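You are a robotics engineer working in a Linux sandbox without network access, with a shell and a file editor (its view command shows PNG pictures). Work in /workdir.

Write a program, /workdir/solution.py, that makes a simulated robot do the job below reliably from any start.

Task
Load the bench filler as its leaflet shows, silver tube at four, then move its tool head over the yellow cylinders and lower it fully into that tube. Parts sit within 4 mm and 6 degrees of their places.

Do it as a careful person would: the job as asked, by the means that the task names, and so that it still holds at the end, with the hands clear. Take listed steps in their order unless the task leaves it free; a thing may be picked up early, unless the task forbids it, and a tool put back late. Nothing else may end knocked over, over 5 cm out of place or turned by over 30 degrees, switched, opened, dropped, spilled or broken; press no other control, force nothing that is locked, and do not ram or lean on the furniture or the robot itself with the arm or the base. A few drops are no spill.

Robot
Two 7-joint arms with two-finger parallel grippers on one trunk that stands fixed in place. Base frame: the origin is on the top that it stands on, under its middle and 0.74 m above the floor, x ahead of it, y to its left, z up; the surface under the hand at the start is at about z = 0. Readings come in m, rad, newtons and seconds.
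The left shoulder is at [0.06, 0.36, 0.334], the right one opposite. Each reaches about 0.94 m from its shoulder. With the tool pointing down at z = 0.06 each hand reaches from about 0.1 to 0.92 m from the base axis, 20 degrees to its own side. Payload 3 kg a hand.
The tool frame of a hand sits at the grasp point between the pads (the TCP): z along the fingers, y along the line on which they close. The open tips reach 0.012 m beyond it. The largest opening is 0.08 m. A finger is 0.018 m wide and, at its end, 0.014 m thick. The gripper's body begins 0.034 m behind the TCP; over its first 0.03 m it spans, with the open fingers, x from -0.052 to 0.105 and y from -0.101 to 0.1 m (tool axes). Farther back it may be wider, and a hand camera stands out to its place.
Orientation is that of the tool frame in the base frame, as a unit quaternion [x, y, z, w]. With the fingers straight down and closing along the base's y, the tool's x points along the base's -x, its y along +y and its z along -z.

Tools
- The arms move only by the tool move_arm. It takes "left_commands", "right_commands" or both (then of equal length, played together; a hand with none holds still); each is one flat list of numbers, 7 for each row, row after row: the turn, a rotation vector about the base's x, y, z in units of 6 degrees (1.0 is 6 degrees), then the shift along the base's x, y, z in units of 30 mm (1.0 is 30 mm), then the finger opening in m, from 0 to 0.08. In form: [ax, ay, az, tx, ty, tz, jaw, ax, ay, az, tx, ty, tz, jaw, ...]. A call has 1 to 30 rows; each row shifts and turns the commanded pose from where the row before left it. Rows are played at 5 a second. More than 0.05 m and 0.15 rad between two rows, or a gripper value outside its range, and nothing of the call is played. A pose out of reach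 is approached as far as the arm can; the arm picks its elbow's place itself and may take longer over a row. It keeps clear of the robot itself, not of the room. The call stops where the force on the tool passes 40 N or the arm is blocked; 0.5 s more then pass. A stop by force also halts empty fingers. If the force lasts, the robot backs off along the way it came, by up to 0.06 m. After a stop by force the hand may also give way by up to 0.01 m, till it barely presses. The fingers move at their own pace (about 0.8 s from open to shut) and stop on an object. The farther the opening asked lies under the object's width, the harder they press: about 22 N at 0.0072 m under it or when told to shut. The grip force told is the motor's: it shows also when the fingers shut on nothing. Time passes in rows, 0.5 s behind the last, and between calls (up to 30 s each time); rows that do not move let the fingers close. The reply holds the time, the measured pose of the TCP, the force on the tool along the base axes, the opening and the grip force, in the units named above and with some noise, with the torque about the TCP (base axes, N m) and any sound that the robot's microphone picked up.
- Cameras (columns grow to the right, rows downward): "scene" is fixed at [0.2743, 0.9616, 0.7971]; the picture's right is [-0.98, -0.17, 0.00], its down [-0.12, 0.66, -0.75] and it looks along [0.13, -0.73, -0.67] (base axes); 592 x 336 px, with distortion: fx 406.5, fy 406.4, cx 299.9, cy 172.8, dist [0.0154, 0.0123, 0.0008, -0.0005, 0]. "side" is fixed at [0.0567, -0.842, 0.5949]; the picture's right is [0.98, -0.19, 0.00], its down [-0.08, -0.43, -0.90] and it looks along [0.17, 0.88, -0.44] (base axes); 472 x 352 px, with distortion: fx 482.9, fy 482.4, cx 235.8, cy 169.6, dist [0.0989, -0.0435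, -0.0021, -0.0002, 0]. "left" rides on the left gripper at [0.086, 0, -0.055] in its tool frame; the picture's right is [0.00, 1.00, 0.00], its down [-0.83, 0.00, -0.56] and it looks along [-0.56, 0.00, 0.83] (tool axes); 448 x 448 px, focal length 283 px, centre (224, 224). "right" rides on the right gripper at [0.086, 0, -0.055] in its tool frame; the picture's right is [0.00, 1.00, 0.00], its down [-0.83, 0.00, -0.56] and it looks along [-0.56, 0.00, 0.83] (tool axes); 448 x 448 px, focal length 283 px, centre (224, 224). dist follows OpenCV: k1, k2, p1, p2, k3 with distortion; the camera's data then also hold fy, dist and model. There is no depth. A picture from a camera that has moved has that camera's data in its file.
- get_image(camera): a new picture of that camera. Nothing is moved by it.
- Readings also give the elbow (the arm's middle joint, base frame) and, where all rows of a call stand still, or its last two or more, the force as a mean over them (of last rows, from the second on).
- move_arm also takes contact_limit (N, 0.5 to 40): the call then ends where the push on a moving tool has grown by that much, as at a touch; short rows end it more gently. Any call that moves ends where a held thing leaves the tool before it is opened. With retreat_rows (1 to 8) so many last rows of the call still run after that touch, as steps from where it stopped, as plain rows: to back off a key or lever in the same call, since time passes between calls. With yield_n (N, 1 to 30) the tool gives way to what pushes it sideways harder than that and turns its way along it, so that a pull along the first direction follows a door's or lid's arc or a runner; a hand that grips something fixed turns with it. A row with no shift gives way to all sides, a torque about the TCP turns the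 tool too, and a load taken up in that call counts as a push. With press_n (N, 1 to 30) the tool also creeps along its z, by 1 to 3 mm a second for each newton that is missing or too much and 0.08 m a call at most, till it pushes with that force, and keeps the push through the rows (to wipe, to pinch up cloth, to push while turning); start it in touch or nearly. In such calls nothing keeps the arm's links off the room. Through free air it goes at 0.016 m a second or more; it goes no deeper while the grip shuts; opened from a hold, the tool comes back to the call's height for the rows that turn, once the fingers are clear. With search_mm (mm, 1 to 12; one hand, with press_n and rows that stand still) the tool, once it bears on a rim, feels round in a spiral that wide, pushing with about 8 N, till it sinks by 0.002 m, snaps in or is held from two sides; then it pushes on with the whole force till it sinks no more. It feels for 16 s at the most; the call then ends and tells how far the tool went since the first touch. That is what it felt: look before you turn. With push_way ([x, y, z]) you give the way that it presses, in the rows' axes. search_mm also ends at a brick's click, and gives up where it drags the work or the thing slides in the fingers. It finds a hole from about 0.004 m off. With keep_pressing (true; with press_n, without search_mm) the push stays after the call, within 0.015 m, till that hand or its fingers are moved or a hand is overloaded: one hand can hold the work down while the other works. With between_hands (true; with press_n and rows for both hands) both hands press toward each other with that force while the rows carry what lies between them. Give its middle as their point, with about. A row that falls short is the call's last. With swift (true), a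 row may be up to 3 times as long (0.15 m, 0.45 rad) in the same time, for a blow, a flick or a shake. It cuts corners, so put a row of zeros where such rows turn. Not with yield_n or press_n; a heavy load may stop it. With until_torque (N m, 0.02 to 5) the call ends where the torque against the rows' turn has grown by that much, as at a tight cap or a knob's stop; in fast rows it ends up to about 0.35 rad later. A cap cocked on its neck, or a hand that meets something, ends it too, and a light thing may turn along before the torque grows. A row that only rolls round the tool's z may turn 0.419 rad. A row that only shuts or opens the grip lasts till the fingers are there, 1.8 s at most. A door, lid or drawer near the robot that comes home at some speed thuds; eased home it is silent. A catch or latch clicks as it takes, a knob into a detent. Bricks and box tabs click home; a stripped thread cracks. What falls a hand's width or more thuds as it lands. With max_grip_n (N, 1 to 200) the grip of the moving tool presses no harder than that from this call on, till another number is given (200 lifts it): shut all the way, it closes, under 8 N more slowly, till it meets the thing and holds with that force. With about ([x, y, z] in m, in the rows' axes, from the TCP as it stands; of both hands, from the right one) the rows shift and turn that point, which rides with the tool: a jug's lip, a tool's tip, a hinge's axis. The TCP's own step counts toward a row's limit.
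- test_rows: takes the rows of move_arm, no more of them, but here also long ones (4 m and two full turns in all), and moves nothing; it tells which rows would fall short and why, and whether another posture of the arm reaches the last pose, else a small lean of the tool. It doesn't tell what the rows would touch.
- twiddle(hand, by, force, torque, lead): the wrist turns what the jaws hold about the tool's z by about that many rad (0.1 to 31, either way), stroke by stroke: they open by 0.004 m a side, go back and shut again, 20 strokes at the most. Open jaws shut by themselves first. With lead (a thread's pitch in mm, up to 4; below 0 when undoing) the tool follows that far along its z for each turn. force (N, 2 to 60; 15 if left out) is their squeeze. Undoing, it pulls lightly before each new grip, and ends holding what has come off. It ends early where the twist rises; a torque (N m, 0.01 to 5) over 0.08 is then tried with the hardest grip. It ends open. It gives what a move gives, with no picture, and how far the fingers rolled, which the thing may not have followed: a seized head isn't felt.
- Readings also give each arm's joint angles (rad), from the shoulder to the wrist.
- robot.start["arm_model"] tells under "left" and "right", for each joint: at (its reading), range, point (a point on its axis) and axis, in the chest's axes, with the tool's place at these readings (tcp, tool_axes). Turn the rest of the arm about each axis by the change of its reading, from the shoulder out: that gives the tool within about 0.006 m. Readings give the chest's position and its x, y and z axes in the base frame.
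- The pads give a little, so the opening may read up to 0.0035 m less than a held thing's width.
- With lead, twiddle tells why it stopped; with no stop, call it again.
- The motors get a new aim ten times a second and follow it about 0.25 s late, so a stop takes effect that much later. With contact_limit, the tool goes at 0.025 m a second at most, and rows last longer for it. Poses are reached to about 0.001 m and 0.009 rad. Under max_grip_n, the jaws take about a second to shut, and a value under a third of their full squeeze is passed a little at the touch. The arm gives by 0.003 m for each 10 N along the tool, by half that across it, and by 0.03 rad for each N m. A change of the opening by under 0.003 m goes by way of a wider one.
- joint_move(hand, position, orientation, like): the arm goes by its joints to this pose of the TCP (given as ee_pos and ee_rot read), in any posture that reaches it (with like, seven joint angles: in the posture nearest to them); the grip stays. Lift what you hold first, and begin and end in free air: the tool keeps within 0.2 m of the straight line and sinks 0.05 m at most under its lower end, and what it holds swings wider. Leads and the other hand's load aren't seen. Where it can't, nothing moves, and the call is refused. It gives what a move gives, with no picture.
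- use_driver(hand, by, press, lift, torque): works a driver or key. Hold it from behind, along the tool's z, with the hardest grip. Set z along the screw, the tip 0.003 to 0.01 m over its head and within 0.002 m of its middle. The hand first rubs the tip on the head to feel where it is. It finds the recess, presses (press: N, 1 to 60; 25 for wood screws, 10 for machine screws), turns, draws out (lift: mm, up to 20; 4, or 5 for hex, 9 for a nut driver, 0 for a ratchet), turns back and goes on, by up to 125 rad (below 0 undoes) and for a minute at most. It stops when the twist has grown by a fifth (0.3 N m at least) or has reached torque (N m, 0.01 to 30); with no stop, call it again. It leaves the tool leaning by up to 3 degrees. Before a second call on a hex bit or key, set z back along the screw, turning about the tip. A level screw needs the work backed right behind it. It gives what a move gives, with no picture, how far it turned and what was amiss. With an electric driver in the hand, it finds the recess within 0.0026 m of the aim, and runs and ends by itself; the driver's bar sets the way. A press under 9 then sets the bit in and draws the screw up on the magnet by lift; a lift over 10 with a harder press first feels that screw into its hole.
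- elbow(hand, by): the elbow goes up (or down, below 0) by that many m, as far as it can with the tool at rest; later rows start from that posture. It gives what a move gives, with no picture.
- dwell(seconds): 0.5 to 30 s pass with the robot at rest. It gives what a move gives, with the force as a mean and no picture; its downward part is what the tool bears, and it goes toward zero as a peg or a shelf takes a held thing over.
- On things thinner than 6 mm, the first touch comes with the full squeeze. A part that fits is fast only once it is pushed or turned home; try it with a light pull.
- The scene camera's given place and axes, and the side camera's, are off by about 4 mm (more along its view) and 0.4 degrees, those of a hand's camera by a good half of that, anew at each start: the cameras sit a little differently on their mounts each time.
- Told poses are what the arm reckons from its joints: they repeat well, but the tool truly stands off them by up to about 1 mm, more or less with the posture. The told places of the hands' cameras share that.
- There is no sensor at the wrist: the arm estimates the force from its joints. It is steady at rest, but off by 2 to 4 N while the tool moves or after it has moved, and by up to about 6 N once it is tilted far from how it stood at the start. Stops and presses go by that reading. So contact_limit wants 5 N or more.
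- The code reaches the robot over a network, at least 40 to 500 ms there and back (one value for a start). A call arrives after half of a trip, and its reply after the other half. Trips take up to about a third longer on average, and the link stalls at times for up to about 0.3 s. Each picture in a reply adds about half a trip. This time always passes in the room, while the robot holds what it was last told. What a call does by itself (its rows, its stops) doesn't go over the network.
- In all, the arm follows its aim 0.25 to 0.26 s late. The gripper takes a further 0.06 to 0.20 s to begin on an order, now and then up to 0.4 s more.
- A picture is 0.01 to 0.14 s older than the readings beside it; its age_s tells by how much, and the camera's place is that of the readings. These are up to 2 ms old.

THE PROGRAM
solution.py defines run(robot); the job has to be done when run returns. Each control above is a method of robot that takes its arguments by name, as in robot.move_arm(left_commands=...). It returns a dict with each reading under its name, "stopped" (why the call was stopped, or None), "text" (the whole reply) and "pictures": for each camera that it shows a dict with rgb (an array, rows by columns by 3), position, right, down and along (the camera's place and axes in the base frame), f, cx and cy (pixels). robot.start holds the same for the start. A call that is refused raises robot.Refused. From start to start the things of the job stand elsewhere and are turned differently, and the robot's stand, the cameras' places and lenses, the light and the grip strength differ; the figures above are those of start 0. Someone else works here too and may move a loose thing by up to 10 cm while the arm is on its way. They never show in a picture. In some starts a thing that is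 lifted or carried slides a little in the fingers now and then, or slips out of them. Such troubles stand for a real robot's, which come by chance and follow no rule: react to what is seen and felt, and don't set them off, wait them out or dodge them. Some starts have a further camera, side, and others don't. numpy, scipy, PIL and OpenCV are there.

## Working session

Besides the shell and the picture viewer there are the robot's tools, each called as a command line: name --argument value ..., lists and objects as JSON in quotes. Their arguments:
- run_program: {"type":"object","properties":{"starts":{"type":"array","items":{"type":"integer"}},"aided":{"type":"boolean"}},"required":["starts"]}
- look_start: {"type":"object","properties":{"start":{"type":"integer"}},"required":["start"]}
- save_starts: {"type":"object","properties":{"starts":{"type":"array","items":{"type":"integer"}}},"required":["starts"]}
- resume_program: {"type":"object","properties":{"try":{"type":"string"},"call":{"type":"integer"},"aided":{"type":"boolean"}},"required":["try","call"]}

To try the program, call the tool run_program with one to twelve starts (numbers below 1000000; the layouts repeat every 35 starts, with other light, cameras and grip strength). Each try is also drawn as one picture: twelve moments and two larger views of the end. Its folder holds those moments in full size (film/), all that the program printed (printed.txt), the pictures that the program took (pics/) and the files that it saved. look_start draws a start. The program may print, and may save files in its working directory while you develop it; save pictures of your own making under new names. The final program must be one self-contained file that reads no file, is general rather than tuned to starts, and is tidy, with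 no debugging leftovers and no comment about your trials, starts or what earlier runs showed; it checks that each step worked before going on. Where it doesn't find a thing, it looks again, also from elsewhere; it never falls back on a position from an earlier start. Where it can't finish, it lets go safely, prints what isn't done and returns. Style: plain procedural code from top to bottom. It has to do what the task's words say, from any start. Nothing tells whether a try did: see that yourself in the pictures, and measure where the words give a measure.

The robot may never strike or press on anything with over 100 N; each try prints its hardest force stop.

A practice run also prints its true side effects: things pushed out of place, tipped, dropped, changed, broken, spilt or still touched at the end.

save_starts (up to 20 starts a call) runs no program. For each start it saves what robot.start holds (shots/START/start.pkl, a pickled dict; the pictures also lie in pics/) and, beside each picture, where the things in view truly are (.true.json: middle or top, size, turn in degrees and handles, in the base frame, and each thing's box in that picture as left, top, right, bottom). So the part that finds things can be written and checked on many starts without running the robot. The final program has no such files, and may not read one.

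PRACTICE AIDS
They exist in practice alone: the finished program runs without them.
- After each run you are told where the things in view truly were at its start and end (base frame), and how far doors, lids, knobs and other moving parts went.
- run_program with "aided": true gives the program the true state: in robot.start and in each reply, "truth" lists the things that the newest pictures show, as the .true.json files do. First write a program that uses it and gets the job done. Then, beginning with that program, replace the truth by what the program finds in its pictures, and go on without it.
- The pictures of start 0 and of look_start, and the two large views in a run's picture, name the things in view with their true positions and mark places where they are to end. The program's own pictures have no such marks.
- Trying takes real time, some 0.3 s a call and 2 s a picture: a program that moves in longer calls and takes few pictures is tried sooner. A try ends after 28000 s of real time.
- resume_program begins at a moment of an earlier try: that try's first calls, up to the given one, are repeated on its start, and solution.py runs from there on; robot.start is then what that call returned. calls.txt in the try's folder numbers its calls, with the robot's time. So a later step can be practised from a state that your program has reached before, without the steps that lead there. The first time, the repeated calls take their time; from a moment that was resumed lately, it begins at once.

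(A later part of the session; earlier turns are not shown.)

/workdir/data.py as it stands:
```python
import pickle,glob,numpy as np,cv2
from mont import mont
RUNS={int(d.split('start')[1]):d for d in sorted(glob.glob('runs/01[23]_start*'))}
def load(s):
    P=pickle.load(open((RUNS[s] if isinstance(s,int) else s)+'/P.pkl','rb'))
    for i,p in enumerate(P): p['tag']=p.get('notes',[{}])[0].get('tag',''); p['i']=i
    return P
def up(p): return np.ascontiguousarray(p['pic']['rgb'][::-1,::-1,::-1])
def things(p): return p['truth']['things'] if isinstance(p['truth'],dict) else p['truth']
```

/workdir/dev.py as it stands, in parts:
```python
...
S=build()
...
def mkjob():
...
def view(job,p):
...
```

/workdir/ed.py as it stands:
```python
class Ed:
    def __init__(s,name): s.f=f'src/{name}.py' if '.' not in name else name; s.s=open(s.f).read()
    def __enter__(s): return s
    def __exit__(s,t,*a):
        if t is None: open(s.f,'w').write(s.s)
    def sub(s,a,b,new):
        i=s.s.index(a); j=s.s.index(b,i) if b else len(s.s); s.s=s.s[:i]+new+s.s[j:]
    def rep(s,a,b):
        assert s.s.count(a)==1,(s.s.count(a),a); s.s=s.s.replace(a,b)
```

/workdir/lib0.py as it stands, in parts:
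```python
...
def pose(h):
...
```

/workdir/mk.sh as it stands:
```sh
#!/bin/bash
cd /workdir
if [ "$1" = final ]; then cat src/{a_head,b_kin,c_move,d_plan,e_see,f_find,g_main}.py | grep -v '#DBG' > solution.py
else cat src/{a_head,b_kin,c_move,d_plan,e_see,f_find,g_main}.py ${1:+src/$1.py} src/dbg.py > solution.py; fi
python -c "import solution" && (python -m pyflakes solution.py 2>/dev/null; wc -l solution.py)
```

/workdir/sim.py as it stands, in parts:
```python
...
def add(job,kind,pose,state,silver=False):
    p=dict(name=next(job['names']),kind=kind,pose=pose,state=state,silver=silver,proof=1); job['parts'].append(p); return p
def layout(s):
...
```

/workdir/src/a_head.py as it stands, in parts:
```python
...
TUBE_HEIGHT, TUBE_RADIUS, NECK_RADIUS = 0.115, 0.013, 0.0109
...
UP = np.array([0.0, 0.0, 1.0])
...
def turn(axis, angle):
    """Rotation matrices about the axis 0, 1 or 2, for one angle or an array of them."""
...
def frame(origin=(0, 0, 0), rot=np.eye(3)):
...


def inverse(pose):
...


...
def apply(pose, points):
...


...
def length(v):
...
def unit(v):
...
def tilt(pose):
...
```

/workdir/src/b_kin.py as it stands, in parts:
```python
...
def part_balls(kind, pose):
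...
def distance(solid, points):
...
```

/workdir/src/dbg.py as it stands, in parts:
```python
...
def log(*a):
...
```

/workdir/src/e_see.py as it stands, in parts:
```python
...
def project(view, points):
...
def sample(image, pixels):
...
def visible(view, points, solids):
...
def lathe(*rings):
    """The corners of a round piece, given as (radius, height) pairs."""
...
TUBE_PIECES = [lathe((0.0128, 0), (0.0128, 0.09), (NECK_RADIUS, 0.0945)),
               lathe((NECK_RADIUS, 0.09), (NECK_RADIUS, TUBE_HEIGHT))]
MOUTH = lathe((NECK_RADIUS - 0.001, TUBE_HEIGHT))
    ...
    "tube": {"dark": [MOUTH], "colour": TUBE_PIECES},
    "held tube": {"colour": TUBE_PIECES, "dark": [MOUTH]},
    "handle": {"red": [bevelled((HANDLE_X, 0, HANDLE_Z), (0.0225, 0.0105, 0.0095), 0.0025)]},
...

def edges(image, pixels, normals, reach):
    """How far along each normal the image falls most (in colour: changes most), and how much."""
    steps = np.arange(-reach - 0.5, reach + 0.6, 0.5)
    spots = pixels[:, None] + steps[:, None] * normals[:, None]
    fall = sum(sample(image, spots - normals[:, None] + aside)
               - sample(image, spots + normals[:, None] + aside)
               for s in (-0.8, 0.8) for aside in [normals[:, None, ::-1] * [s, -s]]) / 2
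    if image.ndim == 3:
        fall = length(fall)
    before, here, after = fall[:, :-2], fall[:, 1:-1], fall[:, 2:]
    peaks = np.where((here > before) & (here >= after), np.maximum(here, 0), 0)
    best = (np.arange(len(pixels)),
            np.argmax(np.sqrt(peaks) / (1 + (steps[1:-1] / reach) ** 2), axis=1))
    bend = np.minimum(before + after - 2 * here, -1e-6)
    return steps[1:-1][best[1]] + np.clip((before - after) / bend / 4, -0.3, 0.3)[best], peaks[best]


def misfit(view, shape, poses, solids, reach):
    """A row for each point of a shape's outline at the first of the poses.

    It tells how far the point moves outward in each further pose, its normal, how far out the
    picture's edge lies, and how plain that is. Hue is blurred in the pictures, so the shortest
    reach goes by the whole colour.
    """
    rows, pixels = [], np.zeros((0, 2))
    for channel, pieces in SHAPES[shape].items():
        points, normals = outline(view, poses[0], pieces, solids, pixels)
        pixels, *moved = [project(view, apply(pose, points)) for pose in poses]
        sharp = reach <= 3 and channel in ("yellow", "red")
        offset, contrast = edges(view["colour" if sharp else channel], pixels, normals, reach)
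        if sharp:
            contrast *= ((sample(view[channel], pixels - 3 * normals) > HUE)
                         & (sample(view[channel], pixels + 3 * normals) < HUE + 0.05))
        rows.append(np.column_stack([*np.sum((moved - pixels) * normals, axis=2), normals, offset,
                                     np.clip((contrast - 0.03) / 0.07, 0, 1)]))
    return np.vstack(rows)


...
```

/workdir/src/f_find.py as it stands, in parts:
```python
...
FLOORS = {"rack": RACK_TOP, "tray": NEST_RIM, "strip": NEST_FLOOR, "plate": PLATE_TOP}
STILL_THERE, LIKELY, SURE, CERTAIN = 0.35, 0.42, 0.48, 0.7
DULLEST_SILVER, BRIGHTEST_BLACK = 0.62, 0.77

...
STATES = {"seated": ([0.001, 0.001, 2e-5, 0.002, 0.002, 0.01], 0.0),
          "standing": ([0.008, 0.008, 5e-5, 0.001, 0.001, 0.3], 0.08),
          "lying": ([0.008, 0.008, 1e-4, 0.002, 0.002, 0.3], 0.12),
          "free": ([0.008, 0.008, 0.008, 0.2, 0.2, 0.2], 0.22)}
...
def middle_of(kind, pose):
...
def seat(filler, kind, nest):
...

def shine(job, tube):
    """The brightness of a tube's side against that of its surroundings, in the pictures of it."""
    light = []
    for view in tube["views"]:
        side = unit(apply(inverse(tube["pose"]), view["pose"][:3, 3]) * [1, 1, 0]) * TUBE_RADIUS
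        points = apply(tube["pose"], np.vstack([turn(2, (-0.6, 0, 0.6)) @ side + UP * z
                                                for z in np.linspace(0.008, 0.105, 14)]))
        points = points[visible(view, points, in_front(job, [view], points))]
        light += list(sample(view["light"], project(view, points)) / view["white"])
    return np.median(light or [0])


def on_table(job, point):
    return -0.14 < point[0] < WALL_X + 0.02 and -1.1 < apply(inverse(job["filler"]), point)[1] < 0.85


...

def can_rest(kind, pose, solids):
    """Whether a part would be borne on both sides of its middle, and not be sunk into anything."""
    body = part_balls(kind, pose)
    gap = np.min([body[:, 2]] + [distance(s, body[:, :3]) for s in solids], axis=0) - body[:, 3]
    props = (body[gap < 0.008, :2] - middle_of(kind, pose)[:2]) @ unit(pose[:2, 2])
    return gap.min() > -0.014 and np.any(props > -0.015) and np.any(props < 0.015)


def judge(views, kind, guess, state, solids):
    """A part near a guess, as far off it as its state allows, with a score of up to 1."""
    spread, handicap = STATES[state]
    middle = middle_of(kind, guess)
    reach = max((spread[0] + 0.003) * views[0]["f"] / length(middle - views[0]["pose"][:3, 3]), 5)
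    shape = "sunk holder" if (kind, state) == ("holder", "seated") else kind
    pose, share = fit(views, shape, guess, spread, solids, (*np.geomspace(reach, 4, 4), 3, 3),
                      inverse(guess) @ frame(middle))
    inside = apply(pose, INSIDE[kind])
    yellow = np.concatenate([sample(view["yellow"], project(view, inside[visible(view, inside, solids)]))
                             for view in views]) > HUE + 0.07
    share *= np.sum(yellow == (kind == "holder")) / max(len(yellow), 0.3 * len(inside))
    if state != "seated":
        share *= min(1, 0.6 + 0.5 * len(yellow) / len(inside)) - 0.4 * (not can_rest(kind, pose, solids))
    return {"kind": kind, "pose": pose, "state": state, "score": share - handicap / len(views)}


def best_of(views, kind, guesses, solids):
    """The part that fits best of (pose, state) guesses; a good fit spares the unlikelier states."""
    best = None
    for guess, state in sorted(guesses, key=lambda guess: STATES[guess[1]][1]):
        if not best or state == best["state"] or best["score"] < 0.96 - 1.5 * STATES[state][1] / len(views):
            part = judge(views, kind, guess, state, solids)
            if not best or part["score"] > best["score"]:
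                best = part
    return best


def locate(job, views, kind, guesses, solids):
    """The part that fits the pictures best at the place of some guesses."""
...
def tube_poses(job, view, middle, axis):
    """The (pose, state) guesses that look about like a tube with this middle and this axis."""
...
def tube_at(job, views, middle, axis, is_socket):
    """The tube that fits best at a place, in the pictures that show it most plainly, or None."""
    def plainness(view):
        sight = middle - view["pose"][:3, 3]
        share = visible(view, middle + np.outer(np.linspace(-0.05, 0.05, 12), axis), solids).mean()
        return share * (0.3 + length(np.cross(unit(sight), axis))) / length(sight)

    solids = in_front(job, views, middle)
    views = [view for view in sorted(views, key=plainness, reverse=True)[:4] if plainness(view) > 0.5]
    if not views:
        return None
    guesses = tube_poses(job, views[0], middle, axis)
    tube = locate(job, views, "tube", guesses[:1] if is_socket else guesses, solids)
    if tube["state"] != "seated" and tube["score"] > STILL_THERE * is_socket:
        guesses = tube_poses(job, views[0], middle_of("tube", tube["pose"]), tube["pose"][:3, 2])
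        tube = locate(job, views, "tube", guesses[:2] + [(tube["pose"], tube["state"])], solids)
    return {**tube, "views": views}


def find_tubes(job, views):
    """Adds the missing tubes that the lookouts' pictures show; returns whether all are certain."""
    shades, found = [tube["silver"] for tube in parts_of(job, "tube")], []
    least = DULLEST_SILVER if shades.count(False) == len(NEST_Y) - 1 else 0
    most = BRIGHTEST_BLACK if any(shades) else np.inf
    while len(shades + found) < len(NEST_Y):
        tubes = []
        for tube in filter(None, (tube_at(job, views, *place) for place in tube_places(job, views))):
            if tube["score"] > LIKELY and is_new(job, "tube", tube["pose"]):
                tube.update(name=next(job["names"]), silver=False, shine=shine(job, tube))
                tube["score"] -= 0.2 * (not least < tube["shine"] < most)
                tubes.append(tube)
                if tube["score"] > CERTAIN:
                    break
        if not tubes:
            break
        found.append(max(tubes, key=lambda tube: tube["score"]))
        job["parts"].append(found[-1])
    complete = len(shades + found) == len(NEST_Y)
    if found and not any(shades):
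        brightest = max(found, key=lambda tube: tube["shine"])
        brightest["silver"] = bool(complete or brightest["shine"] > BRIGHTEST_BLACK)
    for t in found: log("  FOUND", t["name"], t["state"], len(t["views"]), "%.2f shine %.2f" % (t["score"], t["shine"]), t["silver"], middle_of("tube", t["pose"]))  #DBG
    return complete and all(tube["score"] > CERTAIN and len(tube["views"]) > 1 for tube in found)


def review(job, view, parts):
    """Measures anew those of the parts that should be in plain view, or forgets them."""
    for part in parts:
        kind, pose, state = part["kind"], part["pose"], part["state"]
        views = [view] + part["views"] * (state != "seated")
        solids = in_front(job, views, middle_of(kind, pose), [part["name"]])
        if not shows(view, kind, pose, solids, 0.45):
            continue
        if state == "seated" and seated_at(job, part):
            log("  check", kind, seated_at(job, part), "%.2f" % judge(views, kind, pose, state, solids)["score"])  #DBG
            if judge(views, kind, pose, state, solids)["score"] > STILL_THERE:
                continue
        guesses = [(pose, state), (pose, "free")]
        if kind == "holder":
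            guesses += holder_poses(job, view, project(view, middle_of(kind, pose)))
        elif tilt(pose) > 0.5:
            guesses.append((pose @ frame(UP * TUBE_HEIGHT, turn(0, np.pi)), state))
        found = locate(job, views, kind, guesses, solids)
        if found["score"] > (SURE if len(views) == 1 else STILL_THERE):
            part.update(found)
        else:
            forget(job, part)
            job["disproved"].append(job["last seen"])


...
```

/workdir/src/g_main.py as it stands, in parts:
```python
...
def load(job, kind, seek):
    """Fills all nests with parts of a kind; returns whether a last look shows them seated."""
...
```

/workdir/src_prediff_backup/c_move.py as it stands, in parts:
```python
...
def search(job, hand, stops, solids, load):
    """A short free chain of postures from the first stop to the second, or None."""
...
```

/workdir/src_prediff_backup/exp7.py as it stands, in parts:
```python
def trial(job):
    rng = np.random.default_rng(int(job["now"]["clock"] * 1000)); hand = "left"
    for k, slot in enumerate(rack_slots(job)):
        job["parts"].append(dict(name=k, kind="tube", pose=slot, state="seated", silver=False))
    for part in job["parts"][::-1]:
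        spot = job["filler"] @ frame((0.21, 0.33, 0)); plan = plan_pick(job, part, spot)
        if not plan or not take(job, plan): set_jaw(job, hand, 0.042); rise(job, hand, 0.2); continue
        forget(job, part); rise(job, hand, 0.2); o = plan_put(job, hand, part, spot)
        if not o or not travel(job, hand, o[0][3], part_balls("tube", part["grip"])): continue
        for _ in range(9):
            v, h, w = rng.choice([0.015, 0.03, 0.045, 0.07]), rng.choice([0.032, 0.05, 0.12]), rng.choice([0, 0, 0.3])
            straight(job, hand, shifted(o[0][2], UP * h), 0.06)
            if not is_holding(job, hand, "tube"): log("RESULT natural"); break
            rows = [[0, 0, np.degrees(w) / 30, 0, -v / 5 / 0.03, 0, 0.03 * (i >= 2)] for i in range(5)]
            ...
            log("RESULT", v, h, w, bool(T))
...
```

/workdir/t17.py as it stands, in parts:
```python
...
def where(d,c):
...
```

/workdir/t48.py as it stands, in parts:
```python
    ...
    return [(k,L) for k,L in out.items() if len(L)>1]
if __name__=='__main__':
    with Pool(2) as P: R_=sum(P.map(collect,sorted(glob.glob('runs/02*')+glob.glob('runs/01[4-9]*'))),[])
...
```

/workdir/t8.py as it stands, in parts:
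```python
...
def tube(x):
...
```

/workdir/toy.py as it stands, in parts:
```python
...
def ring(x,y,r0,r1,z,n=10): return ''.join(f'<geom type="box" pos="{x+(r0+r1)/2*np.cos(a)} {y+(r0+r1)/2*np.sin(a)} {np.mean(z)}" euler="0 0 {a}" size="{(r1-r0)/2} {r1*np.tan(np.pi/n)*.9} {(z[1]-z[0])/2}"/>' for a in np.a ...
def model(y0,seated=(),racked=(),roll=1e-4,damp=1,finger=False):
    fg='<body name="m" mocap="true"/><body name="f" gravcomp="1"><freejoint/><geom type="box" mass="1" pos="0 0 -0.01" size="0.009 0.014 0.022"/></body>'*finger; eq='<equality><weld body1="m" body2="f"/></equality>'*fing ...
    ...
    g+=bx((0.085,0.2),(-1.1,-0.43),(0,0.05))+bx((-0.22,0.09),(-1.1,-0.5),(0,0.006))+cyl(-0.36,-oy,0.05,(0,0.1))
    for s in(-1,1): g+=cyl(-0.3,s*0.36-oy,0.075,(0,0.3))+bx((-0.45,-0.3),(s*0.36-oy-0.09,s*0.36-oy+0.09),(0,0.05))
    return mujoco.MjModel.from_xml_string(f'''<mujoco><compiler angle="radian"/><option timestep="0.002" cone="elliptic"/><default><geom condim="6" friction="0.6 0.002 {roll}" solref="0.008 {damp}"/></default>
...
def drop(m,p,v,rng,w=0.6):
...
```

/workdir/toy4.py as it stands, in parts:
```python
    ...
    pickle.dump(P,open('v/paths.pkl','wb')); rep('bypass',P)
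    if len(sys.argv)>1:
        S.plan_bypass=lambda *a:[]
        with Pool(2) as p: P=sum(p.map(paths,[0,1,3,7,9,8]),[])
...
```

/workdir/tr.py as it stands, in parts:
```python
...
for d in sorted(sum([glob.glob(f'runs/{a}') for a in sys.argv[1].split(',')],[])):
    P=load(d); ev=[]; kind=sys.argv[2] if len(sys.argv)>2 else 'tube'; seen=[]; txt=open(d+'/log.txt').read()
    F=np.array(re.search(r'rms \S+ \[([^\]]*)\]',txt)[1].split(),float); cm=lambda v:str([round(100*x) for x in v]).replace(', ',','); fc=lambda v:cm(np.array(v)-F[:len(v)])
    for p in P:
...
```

```bash
cd /workdir && cat > t50.py <<'E'
from dev import *
D=pickle.load(open('v/lying.pkl','rb')); FL=S.frame(S.UP*.115,S.turn(0,np.pi))
for k,L in D:
    o=[]
    for fl in (np.eye(4),FL):
        b=[]; sc=[]
        for v,g,sol in L:
            c=S.judge([v],'tube',g@fl,'lying',sol); sc.append(c['score']); g=g@fl; m=S.apply(g,S.UP*.115); cs=S.unit(v['pose'][:3,3]-m)@g[:3,2]
            if cs>.35 and S.visible(v,m[None],sol)[0]: b.append('%d:%d'%(10*cs,100*np.median(S.sample(v['light'],S.project(v,S.apply(g,S.lathe((.004,.115))))))/v['white']))
        o.append('%.2f '%np.mean(sc)+' '.join(sorted(b)[::1+len(b)//6]))
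    print(k[1],' | '.join(sorted(o)[::-1]))
E
OMP_NUM_THREADS=1 python t50.py
```

```text
s 0.60 4:63 | 0.55 3:70
s 0.61  | 0.54 5:74 5:80 5:80
s 0.62 3:91 | 0.49 5:84 5:84
s 0.64 4:77 4:77 4:82 4:87 | 0.53 5:83 5:84 5:84
s 0.62  | 0.48 
s 0.47 7:82 7:83 | 0.46 
s 0.53 4:96 4:97 4:97 | 0.47 
s 0.52 4:97 | 0.51 
s 0.51 3:60 5:34 | 0.48 
s 0.44  | 0.35 4:65
s 0.51  | 0.45 3:75 3:77 7:85
s 0.48  | 0.38 3:76
s 0.56  | 0.55 6:43
b 0.83  | 0.68 
b 0.79  | 0.64 
b 0.72  | 0.67 
b 0.77  | 0.61 
b 0.81  | 0.71 
b 0.81  | 0.62 
b 0.68 7:13 | 0.53 
b 0.78  | 0.63 
b 0.61 7:37 | 0.54 
b 0.71 7:28 | 0.56 4:46
b 0.76 6:22 | 0.64 
b 0.81  | 0.66 5:29 5:31
b 0.71 6:10 | 0.48 4:48
b 0.71  | 0.53 
b 0.65  | 0.54 4:45
b 0.70  | 0.68 4:37 4:37
b 0.70  | 0.54 7:41
b 0.71 5:28 | 0.54 
b 0.79  | 0.62 
b 0.64  | 0.50 4:82
b 0.65  | 0.62 
b 0.69  | 0.44 4:44
b 0.83  | 0.74 
b 0.77 5:15 | 0.66 
```

```bash
cd /workdir && cat > t50.py <<'E'
from dev import *
D=pickle.load(open('v/lying.pkl','rb')); FL=S.frame(S.UP*.115,S.turn(0,np.pi))
def ring(v,pose,sol):
    side=S.unit(S.apply(S.inverse(pose),v['pose'][:3,3])*[1,1,0])*0.012
    pts=S.apply(pose,[S.turn(2,np.linspace(-1,1,9))@side+S.UP*z for z in np.arange(.083,.104,.0015)])
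    if not S.visible(v,pts[::4,4],sol).all(): return np.nan
    l=S.sample(v['light'],S.project(v,pts)); return np.abs(l[2:]-l[:-2]).mean(axis=1).max()
for k,L in D:
    r=[]
    for v,g,sol in L:
        c=[S.judge([v],'tube',g@fl,'lying',sol) for fl in (np.eye(4),FL)]; p=c[0]['pose'] if c[0]['score']>c[1]['score'] else c[1]['pose']@FL
        r.append((c[0]['score']-c[1]['score'],np.log((ring(v,p,sol)+.01)/(ring(v,p@FL,sol)+.01))))
    r=np.array(r); r*=np.sign(r[:,0].sum()); print(k[1],'%.2f'%r[:,0].mean(),' '.join('%.1f'%x for x in r[:,1]))
E
OMP_NUM_THREADS=1 python t50.py
```

```text
s 0.05 1.4 1.5 1.4 0.3 1.8 -0.7 0.0
s 0.07 1.2 0.5 1.9 0.6 1.7 1.3 nan 1.4 1.3 1.5 1.7 0.7 1.8 1.1
s 0.13 0.9 1.2 0.3 1.1 1.1
s 0.11 1.6 1.3 0.7 1.3 1.4 0.5 1.2 1.6 1.5 1.0 1.3 1.3 1.3 0.9
s 0.14 1.5 1.1 1.4
s 0.01 -1.0 -1.0 -1.0 -0.0 -1.0 -1.0 -0.9 0.7 -1.3 -1.1
s 0.06 1.9 1.3 1.0 1.2 1.6 1.6 1.1 1.0 1.1 1.3 nan 1.4 1.9 1.4
s 0.02 1.4 0.7 1.2 1.5 1.3 1.5 0.8 1.2 1.4 1.1 1.4
s 0.04 1.0 1.6 0.7 1.6 1.4 1.1 0.8 2.0 0.5 0.7 nan
s 0.09 1.7 0.7 1.4 1.5 1.6 0.5
s 0.06 1.2 1.2 1.0 1.5 1.7 -0.4 0.6 1.1 0.1 1.5 0.5 1.6 1.5 1.0
s 0.10 0.6 0.7 1.7 0.9
s 0.01 -2.0 -1.6 -1.4 nan -1.2 -1.3 -1.2 -1.6
b 0.14 1.3 1.3 1.4
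b 0.15 1.3 1.2 1.3 1.5
b 0.05 -0.0 -0.0 -0.0 1.4
b 0.16 1.2 1.1 1.2 1.3
b 0.10 1.0 -0.6 1.2 nan
b 0.18 2.0 1.7 2.1 2.1
b 0.15 1.4 2.1
b 0.15 1.3 1.5 1.4 1.2
b 0.07 1.6 2.3
b 0.14 1.2 1.2 nan 2.2
b 0.12 1.0 1.2 2.5
b 0.15 0.8 0.9 1.0 1.5
b 0.24 1.6 1.4
b 0.18 1.0 1.2 1.2 1.1
b 0.11 1.7 1.2 0.7 0.5
b 0.02 1.2 nan nan 0.7
b 0.16 0.5 2.7 -0.2 0.5
b 0.17 1.5 2.1
b 0.17 nan 1.7
b 0.14 1.5 -0.2 1.7 1.0
b 0.03 1.2 1.4 1.0
b 0.25 1.1 1.4 1.6 1.3
b 0.09 1.2 1.0 0.7 1.3
b 0.11 0.8 1.7 2.0 1.9
```

```bash
cd /workdir && python - <<'E'
from ed import Ed
with Ed('f_find') as e:
    e.sub('def can_rest','def judge','''def unrest(kind, pose, solids):
    """By how far a part would be sunk into something, or be unborne on one side of its middle."""
    body = part_balls(kind, pose)
    gap = np.min([body[:, 2]] + [distance(s, body[:, :3]) for s in solids], axis=0) - body[:, 3]
    along = (body[:, :2] - middle_of(kind, pose)[:2]) @ unit(pose[:2, 2])
    return max(-0.004 - gap.min(), gap[along > -0.015].min(), gap[along < 0.015].min())


def shoulder(view, pose, solids):
    """How much more the gloss breaks at a tube's shoulder than near its foot, from -1 to 1."""
    side = turn(2, np.linspace(-1, 1, 9)) @ unit(apply(inverse(pose), view["pose"][:3, 3]) * [1, 1, 0])
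    heights = np.arange(0.083, 0.104, 0.0015)
    points = apply(pose, 0.012 * side + np.array([heights, TUBE_HEIGHT - heights])[..., None, None] * UP)
    light = sample(view["light"], project(view, points))
    breaks = np.abs(light[:, 2:] - light[:, :-2]).mean(axis=2).max(axis=1) + 0.01
    top, foot = np.where([visible(view, row[::4, 4], solids).all() for row in points], breaks, 0.05)
    return np.clip(np.log(top / foot), -1, 1)


''')
    e.rep('''        share *= min(1, 0.6 + 0.5 * len(yellow) / len(inside)) - 0.4 * (not can_rest(kind, pose, solids))
''','''        share *= (min(1, 0.6 + 0.5 * len(yellow) / len(inside))
                  - np.interp(unrest(kind, pose, solids), (0.002, 0.01), (0, 0.4)))
    if kind == "tube":
        share += 0.1 * np.mean([shoulder(view, pose, solids) for view in views])
''')
with Ed('e_see') as e:
    e.rep('def edges(image, pixels, normals, reach):\n    """How far along each normal the image falls most (in colour: changes most), and how much."""',
          'def edges(image, pixels, normals, reach, glossy):\n    """How far along each normal the image falls most (in colour: changes most), and how much.\n\n    A glossy thing has strong edges within it, so its outline is the one that is calm outside.\n    """')
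    e.rep('''    best = (np.arange(len(pixels)),
            np.argmax(np.sqrt(peaks) / (1 + (steps[1:-1] / reach) ** 2), axis=1))
''','''    merit = np.sqrt(peaks)
    if glossy:
        outside = np.minimum(np.arange(here.shape[1])[:, None] + np.arange(4, 10), here.shape[1] - 1)
        merit = np.minimum(peaks, 0.1) / (0.03 + np.abs(here[:, outside]).max(axis=2))
    best = np.arange(len(pixels)), np.argmax(merit / (1 + (steps[1:-1] / reach) ** 2), axis=1)
''')
    e.rep('''edges(view["colour" if sharp else channel], pixels, normals, reach)''','''edges(view["colour" if sharp else channel], pixels, normals, reach,
                                 (shape, channel) == ("tube", "colour"))''')
with Ed('dev.py') as e: e.rep("px,n,3)","px,n,3,(shape,ch)==('tube','colour'))")
E
cat > t49.py <<'E'
from dev import *
from multiprocessing import Pool
D=pickle.load(open('v/lying.pkl','rb')); src=open('src/e_see.py').read()+open('src/f_find.py').read()
M='merit = np.minimum(peaks, 0.1) / (0.03 + np.abs(here[:, outside]).max(axis=2))'
VAR={'q3':[], 'old':[(M,'pass')],'cap.12':[(M,'merit=np.sqrt(np.minimum(peaks,.12))')],
'q4':[(M,'merit = np.sqrt(np.minimum(peaks, 0.12) / (0.05 + np.abs(here[:, outside]).max(axis=2)))')],
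'q3h':[('handicap / len(views)}','handicap / len(views)**.5}')],
'q3t':[('(contrast - 0.03) / 0.07','(contrast - 0.015) / 0.05')],
}
J={}
for k,L in D:
    import re; job=mkjob(); job['filler']=S.frame(np.array(re.search(r'rms \S+ \[([^\]]*)\]',open(k[0]+'/log.txt').read())[1].split(),float))
    for n in range(1,6): job['parts'].append(dict(kind='holder',pose=S.seat(job['filler'],'holder',n),name=n))
    J[k]=job
def one(name):
    s=src
    for a,b in VAR[name]: assert a in s; s=s.replace(a,b)
    exec(s,S.__dict__); rng=np.random.default_rng(0); out=name
    for col in 'sb':
        R_=[]
        for k,L in D:
            if k[1]!=col: continue
            r=[]
            for _ in range(3 if col=='s' else 1):
                g=L[0][1]; m=S.middle_of('tube',g); V=[L[i][0] for i in rng.permutation(len(L))[:4]]
                t=S.tube_at(J[k],V,m+rng.normal(0,.003,3)+g[:3,2]*rng.normal(0,.004),S.unit(g[:3,2]+rng.normal(0,.06,3)),False)
                r.append((t['score'],1000*S.length(S.middle_of('tube',t['pose'])-m),t['pose'][:3,2]@g[:3,2]))
            r=np.array(r); r[:,2]*=np.sign(r[:,2].sum()); R_+=list(r)
        R_=np.array(R_); out+=f' | {col} n{len(R_)} score {np.percentile(R_[:,0],[0,10,50]).round(2)} err {np.percentile(R_[:,1],[50,90,100]).round(1)} flips {(R_[:,2]<0).sum()}'
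    return out
if __name__=='__main__':
    print('\n'.join(Pool(2).map(one,sys.argv[1:] or list(VAR))))
E
OMP_NUM_THREADS=1 python t49.py 2>&1 | tail -8
```

```text
q3 | s n39 score [0.51 0.54 0.71] err [1.  3.8 8.3] flips 0 | b n24 score [0.42 0.66 0.83] err [0.8 3.4 6.7] flips 0
old | s n39 score [0.33 0.57 0.7 ] err [ 1.   8.1 14.7] flips 0 | b n24 score [0.65 0.76 0.87] err [0.6 1.6 5.7] flips 0
cap.12 | s n39 score [0.41 0.53 0.7 ] err [ 1.1  5.3 10.8] flips 0 | b n24 score [0.53 0.74 0.9 ] err [0.7 1.6 4.7] flips 0
q4 | s n39 score [0.53 0.6  0.72] err [ 0.9  3.9 11.4] flips 1 | b n24 score [0.65 0.73 0.86] err [0.7 3.7 6.4] flips 0
q3h | s n39 score [0.48 0.5  0.67] err [0.9 3.8 6.8] flips 0 | b n24 score [0.39 0.62 0.8 ] err [0.8 2.1 6.7] flips 0
q3t | s n39 score [0.57 0.61 0.77] err [1.  3.9 6.3] flips 0 | b n24 score [0.36 0.67 0.84] err [0.8 4.3 8.1] flips 0
```

```bash
cd /workdir && python - <<'E'
from ed import Ed
with Ed('e_see') as e:
    e.rep('''        offset, contrast = edges(view["colour" if sharp else channel], pixels, normals, reach,
                                 (shape, channel) == ("tube", "colour"))''','''        bright = sample(view["light"], pixels - 3 * normals) > 0.65 * view["white"]
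        glossy = (shape, channel) == ("tube", "colour") and bright.sum() > len(bright) / 2
        offset, contrast = edges(view["colour" if sharp else channel], pixels, normals, reach, glossy)''')
with Ed('f_find') as e:
    e.rep('share - handicap / len(views)}','share - handicap / len(views) ** 0.5}')
    e.rep('''0.96 - 1.5 * STATES[state][1] / len(views):''','''1 - 1.7 * STATES[state][1] / len(views) ** 0.5:''')
with Ed('t49.py') as e:
    e.sub('VAR=','J={}',"VAR={'now':[],'t':[('(contrast - 0.03) / 0.07','(contrast * (1 + 0.6 * glossy) - 0.03) / 0.07')]}\n")
E
OMP_NUM_THREADS=1 python t49.py 2>&1 | tail -8; OMP_NUM_THREADS=1 python t46.py 2>&1 | tail -20;  OMP_NUM_THREADS=1 python t47.py 2>&1 | tail -12
```

```text
now | s n39 score [0.48 0.5  0.67] err [0.9 3.8 6.8] flips 0 | b n24 score [0.39 0.66 0.82] err [0.6 1.6 5.8] flips 0
t | s n39 score [0.52 0.55 0.73] err [1.  3.8 6.3] flips 0 | b n24 score [0.33 0.64 0.82] err [0.7 5.6 7.9] flips 0
runs/026_start28
 True 1s b0.92/0.45 b0.87/0.46 b0.93/0.50 s0.70/0.84 b0.91/0.50
 False 32s 
   0.98 sh0.54 lying v4 b/b [-13  18   1] err 0.4 t90/90 
   0.90 sh0.49 standing v4 b/b [11  6  6] err 0.6 t0/0 
   0.92 sh0.56 lying v4 b/b [18 32  1] err 0.2 t90/90 
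   0.56 sh0.90 lying v4 s/s [-15   3   1] err 2.8 t90/90
runs/026_start29
 True 1s b0.86/0.44 b0.82/0.44 b0.82/0.47 s0.70/0.83 b0.84/0.53
 False 47s 
   0.90 sh0.59 lying v4 b/b [-8 27  1] err 0.9 t90/90 
   0.83 sh0.48 free v4 b/b [-6  4  3] err 0.5 t74/74 
   0.66 sh0.90 lying v4 s/s [-14  30   1] err 0.0 t90/90 
   0.63 sh0.47 lying v4 b/b [12  7  1] err 12.6 t90/90 <<<
('hov', '-') 63 [0.01 0.05 0.16 0.25 0.3 ]
('hov', 'b') 104 [0.71 0.75 0.85 0.94 0.98]
('hov', 's') 25 [0.7  0.77 0.85 0.89 0.9 ]
('lef', '-') 103 [-0.06 -0.02  0.08  0.22  0.9 ]
('lef', 'b') 66 [0.73 0.8  0.91 0.96 0.98]
('lef', 's') 15 [0.63 0.73 0.86 0.9  0.91]
('row', '-') 125 [0.02 0.03 0.13 0.21 0.25]
('row', 'b') 28 [0.77 0.8  0.89 0.93 0.94]
('row', 's') 7 [0.64 0.65 0.74 0.9  0.92]
```

```bash
cd /workdir && python - <<'E'
from ed import Ed
with Ed('e_see') as e:
    e.sub('''        bright = sample(view["light"]''','''        if sharp:''','''        image = view["colour" if sharp or channel == "gloss" else channel]
        offset, contrast = edges(image, pixels, normals, reach, channel == "gloss")
''')
    e.rep('''    "held tube":''','''    "glossy tube": {"dark": [MOUTH], "gloss": TUBE_PIECES},
    "held tube":''')
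    e.rep('''        merit = np.minimum(peaks, 0.1) / (0.03 + np.abs(here[:, outside]).max(axis=2))
''','''        merit = np.minimum(peaks, 0.1) / (0.03 + np.abs(here[:, outside]).max(axis=2))
        peaks = 1.6 * peaks
''')
    e.rep('so its outline is the one that is calm outside.','and a faint outline that is calm outside.')
with Ed('f_find') as e:
    e.sub('def shine','def on_table','''def shine(views, pose, solids):
    """The brightness of a tube's side against that of its surroundings."""
    light = []
    for view in views:
        side = unit(apply(inverse(pose), view["pose"][:3, 3]) * [1, 1, 0]) * TUBE_RADIUS
        points = apply(pose, np.vstack([turn(2, (-0.6, 0, 0.6)) @ side + UP * z
                                        for z in np.linspace(0.008, 0.105, 14)]))
        pixels = project(view, points[visible(view, points, solids)])
        light += list(sample(view["light"], pixels) / view["white"])
    return np.median(light or [0])


''')
    e.rep('''== ("holder", "seated") else kind
''','''== ("holder", "seated") else kind
    if kind == "tube" and state != "seated" and shine(views, guess, solids) > BRIGHTEST_BLACK:
        shape = "glossy tube"
''')
    e.rep('''    return {**tube, "views": views}''','''    return {**tube, "views": views, "shine": shine(views, tube["pose"], solids)}''')
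    e.rep(''', silver=False, shine=shine(job, tube))''',''', silver=False)''')
with Ed('dev.py') as e: e.rep("(shape,ch)==('tube','colour'))","False)")
with Ed('t49.py') as e:
    e.sub('VAR=','J={}',"VAR={'now':[],'t':[('guess, solids) > BRIGHTEST_BLACK','guess, solids) > 0.7')]}\n")
E
OMP_NUM_THREADS=1 python t49.py 2>&1 | tail -8; OMP_NUM_THREADS=1 python t46.py 2>&1 | tail -20;  OMP_NUM_THREADS=1 python t47.py 2>&1 | tail -12
```

```text
now | s n39 score [0.52 0.55 0.73] err [ 1.   4.  14.7] flips 0 | b n24 score [0.62 0.69 0.84] err [0.6 1.6 6.3] flips 0
t | s n39 score [0.52 0.55 0.73] err [1.  3.8 6.3] flips 0 | b n24 score [0.62 0.69 0.84] err [0.6 1.6 6.3] flips 0
runs/026_start28
 True 0s b0.92/0.45 b0.87/0.46 b0.93/0.50 s0.74/0.84 b0.91/0.50
 False 32s 
   0.98 sh0.54 lying v4 b/b [-13  18   1] err 0.4 t90/90 
   0.90 sh0.49 standing v4 b/b [11  6  6] err 0.6 t0/0 
   0.92 sh0.56 lying v4 b/b [18 32  1] err 0.2 t90/90 
   0.62 sh0.88 lying v4 s/s [-15   3   1] err 18.6 t90/90 <<<
runs/026_start29
 True 0s b0.86/0.44 b0.82/0.44 b0.82/0.47 s0.75/0.83 b0.84/0.53
 False 41s 
   0.83 sh0.47 free v4 b/b [-6  4  3] err 0.7 t74/74 
   0.90 sh0.59 lying v4 b/b [-8 27  1] err 0.9 t90/90 
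   0.76 sh0.95 lying v4 b/s [-14  30   1] err 0.4 t90/90 
   0.63 sh0.47 lying v4 b/b [12  7  1] err 12.6 t90/90 <<< 
   0.42 sh1.06 lying v4 s/b [-8 27  1] err 50.5 t90/90 <<<
('hov', '-') 63 [0.01 0.05 0.16 0.25 0.3 ]
('hov', 'b') 104 [0.71 0.75 0.85 0.93 0.98]
('hov', 's') 25 [0.76 0.77 0.87 0.92 0.93]
('lef', '-') 103 [-0.06 -0.02  0.09  0.22  0.9 ]
('lef', 'b') 66 [0.73 0.8  0.91 0.96 0.98]
('lef', 's') 15 [0.65 0.74 0.86 0.9  0.91]
('row', '-') 125 [0.02 0.03 0.13 0.21 0.25]
('row', 'b') 28 [0.77 0.8  0.89 0.93 0.94]
('row', 's') 7 [0.64 0.65 0.78 0.94 0.97]
```

```bash
cd /workdir && python - <<'E'
from ed import Ed
with Ed('f_find') as e:
    e.rep('guess, solids) > BRIGHTEST_BLACK','guess, solids) > GLOSSY')
    e.rep('DULLEST_SILVER, BRIGHTEST_BLACK = 0.62, 0.77','DULLEST_SILVER, GLOSSY, BRIGHTEST_BLACK = 0.62, 0.7, 0.77\nEND_FOR_END = frame(UP * TUBE_HEIGHT, turn(0, np.pi))')
    e.rep('STILL_THERE, LIKELY, SURE, CERTAIN = 0.35, 0.42, 0.48, 0.7','LIKELY, SURE, CERTAIN = 0.4, 0.48, 0.7')
    e.s=e.s.replace('STILL_THERE','LIKELY')
    e.rep('pose @ frame(UP * TUBE_HEIGHT, turn(0, np.pi)), state','pose @ END_FOR_END, state')
    e.rep('elif tilt(pose) > 0.5:','elif len(views) > 1:')
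    e.sub('''    if tube["state"] != "seated" and tube["score"]''','''    return {**tube, "views"''','''    for along in ([0], (-0.02, -0.01, 0.01, 0.02)):
        if tube["state"] != "seated" and 0.3 < tube["score"] < 0.88:
            middle, axis = middle_of("tube", tube["pose"]), tube["pose"][:3, 2]
            guesses = [guess for shift in along for guess in tube_poses(job, views[0], middle + shift * axis, axis)
                       if shift == 0 or guess[1] == tube["state"]]
            tube = max(tube, locate(job, views, "tube", guesses, solids), key=lambda tube: tube["score"])
''')
    e.rep('''key=lambda tube: tube["shine"])''','''key=lambda tube: min(tube["shine"], 0.85) + 0.1 * tube["score"])''')
with Ed('t49.py') as e:
    e.sub('VAR=','J={}',"VAR={'now':[]}\n")
E
(OMP_NUM_THREADS=1 python t49.py 2>&1 | tail -8; OMP_NUM_THREADS=1 python t46.py 2>&1 | tail -20); cat toy3.py | head -12; grep -n "def cls" -A16 toy2.py
```

```text
now | s n39 score [0.54 0.6  0.74] err [ 1.   6.1 17.5] flips 1 | b n24 score [0.62 0.75 0.84] err [0.7 1.6 4.7] flips 0
runs/026_start28
 True 0s b0.92/0.45 b0.87/0.46 b0.93/0.50 s0.74/0.84 b0.91/0.50
 False 27s 
   0.98 sh0.54 lying v4 b/b [-13  18   1] err 0.4 t90/90 
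   0.91 sh0.49 standing v4 b/b [11  6  6] err 0.6 t0/0 
   0.92 sh0.56 lying v4 b/b [18 32  1] err 0.2 t90/90 
   0.74 sh0.88 lying v4 s/s [-15   3   1] err 1.0 t90/90
runs/026_start29
 True 0s b0.86/0.44 b0.82/0.44 b0.82/0.47 s0.75/0.83 b0.84/0.53
 False 54s 
   0.90 sh0.59 lying v4 b/b [-8 27  1] err 0.9 t90/90 
   0.84 sh0.48 free v4 b/b [-6  4  3] err 0.4 t74/74 
   0.76 sh0.95 lying v4 s/s [-14  30   1] err 0.5 t90/90 
   0.63 sh0.46 lying v4 b/b [12  7  1] err 12.6 t90/90 <<< 
   0.46 sh0.92 free v4 b/b [-8 27  1] err 28.1 t97/90 <<<
from toy2 import *
LOSS=dict(F=1,R=.9,L=1,C=1,W=.5,H=.3,T=.3,B=.25,E=.15,b=.5,ok=.07)
def one(a):
    name,W=a; W=np.array(W); rng=np.random.default_rng(0); m=model(0.45); L=np.cumsum([0,*np.linalg.norm(np.diff(W,axis=0),axis=1)]); c=Counter(); seg=np.zeros(len(W)-1); N=400
    for s in (np.arange(N)+.5)/N*L[-1]:
        j=np.searchsorted(L,s)-1; u=(W[j+1]-W[j])/(L[j+1]-L[j]); k=cls(*drop(m,W[j]+u*(s-L[j]),u*rng.uniform(0.03,0.2),rng)); c[k]+=1; seg[j]+=LOSS[k]*L[-1]/N
    return f'{name} len {L[-1]:.2f} loss {seg.sum():.3f} {(seg/np.diff(L)).round(2)} '+' '.join(f'{k}{100*n//N}' for k,n in c.most_common(8))
if __name__=='__main__':
    A=[]
    for x in(-0.06,0.05):
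        for y in(-0.076,0.076):
            A+=[(f'{x},{y} front',[(x,.375,.075),(-.1,.34,.14),(-.1,.2,.14),(0,y,.11)]),(f'{x},{y} front-wide',[(x,.375,.075),(-.11,.34,.12),(-.13,y,.11),(0,y,.11)]),(f'{x},{y} back',[(x,.375,.075),(.14,.34,.12),(.14,.2,.125),(0,y,.11)]),
4:def cls(p,r,y0=0.45):
5-    x,y,z=p; ax=r[:,2]
6-    if z<0: return 'F'
7-    if abs(ax[2])>0.95: return 'ok'
8-    if 0.02<x<0.1 and -0.2<y<0.3 and z<0.05: return 'C'
9-    if z>0.035: return 'T'
10-    if 0.1<=x<0.165 and -0.3<y<0.27: return 'R'
11-    if x>=0.165 and y<0.15: return 'L'
12-    if -0.06<x<0.1 and 0.17<y<0.35: return 'H'
13-    if -0.11<x<0.03 and -0.22<y<0.3: return 'E'
14-    if np.hypot(x+0.3,y-(0.615-y0))<0.2: return 'B'
15-    if np.hypot(x+0.3,y-(-0.105-y0))<0.15 or y<-0.45: return 'b'
16-    if x>0.3: return 'W'
17-    return 'ok'
18-def one(a):
19-    p,v=a; rng=np.random.default_rng(0); m=model(0.45)
20-    c=Counter(cls(*drop(m,np.add(p,[*rng.normal(0,.008,2),0]),np.multiply(v,rng.uniform(0.2,1.2)),rng)) for _ in range(100))
```

```bash
cd /workdir && sed -i 's/silver=silver,proof=1/silver=silver,views=[]/' sim.py && sed -i 's/g+=cyl(-0.3,s\*0.36-oy,0.075,(0,0.3))+bx((-0.45,-0.3),(s\*0.36-oy-0.09,s\*0.36-oy+0.09),(0,0.05))/g+=cyl(-0.3,s*0.36-oy,0.075,(0.14,0.3))/' toy.py && sed -i 's/    if len(sys.argv)>1:/    if len(sys.argv)>1:/; s/        S.plan_bypass=lambda \*a:\[\]/        S.GATES=S.GATES[:6]/; s/generic/front/' toy4.py && time OMP_NUM_THREADS=1 python toy4.py 1
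```

```text
bypass len 0.55 loss 0.183 ok36 B16 F12 E9 T8 H7 R4 C2 W1 b1 L0
front len 0.62 loss 0.205 ok34 B17 F15 T10 E9 H7 C1 R1 b1 W0 L0
real	4m17.451s
user	8m0.698s
sys	0m0.708s
```

```bash
cd /workdir && cat > toy5.py <<'E'
from toy2 import *
import re,glob
D=[(np.array(m.split(),float)) for d in glob.glob('runs/02[56]*') for m in re.findall(r'DROP \[([^\]]*)\]',open(d+'/log.txt').read())]
def one(a):
    m=model(0.45,roll=a[0],damp=a[1]); rng=np.random.default_rng(0); R=[(d,*drop(m,d-[0,0,.102],(0,-rng.uniform(.03,.2),0),rng)) for d in D for _ in range(5)]
    L=np.array([np.linalg.norm((p-d)[:2]) for d,p,r in R]); return f'{a} {(100*np.percentile(L,[10,25,50,75,90,96])).round()} stand {np.mean([r[2,2]>.99 for d,p,r in R]):.2f} off {np.mean([p[2]<0 for d,p,r in R]):.2f}'
print(np.percentile([5,12,9,10,5,8,12,6,11,10,11,0,13,8,11,0,8,23,6,10,12,19,1,7,13],[10,25,50,75,90,96]))
print('\n'.join(Pool(2).map(one,[(r,d) for r in(1e-4,2e-4,4e-4,8e-4) for d in(1,2)])))
E
OMP_NUM_THREADS=1 python toy5.py
```

```text
[ 2.6   6.   10.   12.   13.   19.16]
(0.0001, 1) [ 5.  8. 11. 20. 50. 57.] stand 0.07 off 0.13
(0.0001, 2) [ 5.  8. 11. 21. 50. 60.] stand 0.07 off 0.10
(0.0002, 1) [ 5.  8. 10. 14. 34. 44.] stand 0.07 off 0.06
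(0.0002, 2) [ 5.  8. 10. 12. 30. 44.] stand 0.07 off 0.04
(0.0004, 1) [ 3.  8.  9. 12. 19. 33.] stand 0.08 off 0.02
(0.0004, 2) [ 3.  7.  9. 11. 19. 33.] stand 0.09 off 0.00
(0.0008, 1) [ 1.  7.  9. 11. 14. 22.] stand 0.10 off 0.00
(0.0008, 2) [ 2.  7.  9. 10. 14. 22.] stand 0.11 off 0.00
```

```bash
cd /workdir && sed -i 's/roll=1e-4,damp=1,finger/roll=4e-4,damp=1,finger/' toy.py && sed -i 's/,1e-4,1/,4e-4,1/' t_rec.py && sed -i "s/        rep('front',P)/        pickle.dump(P,open('v\/paths_front.pkl','wb')); rep('front',P)/" toy4.py && (OMP_NUM_THREADS=1 nohup python toy4.py 1 > v/toy4.txt 2>&1 &) ; ./mk.sh
```

```text
2195 solution.py
```

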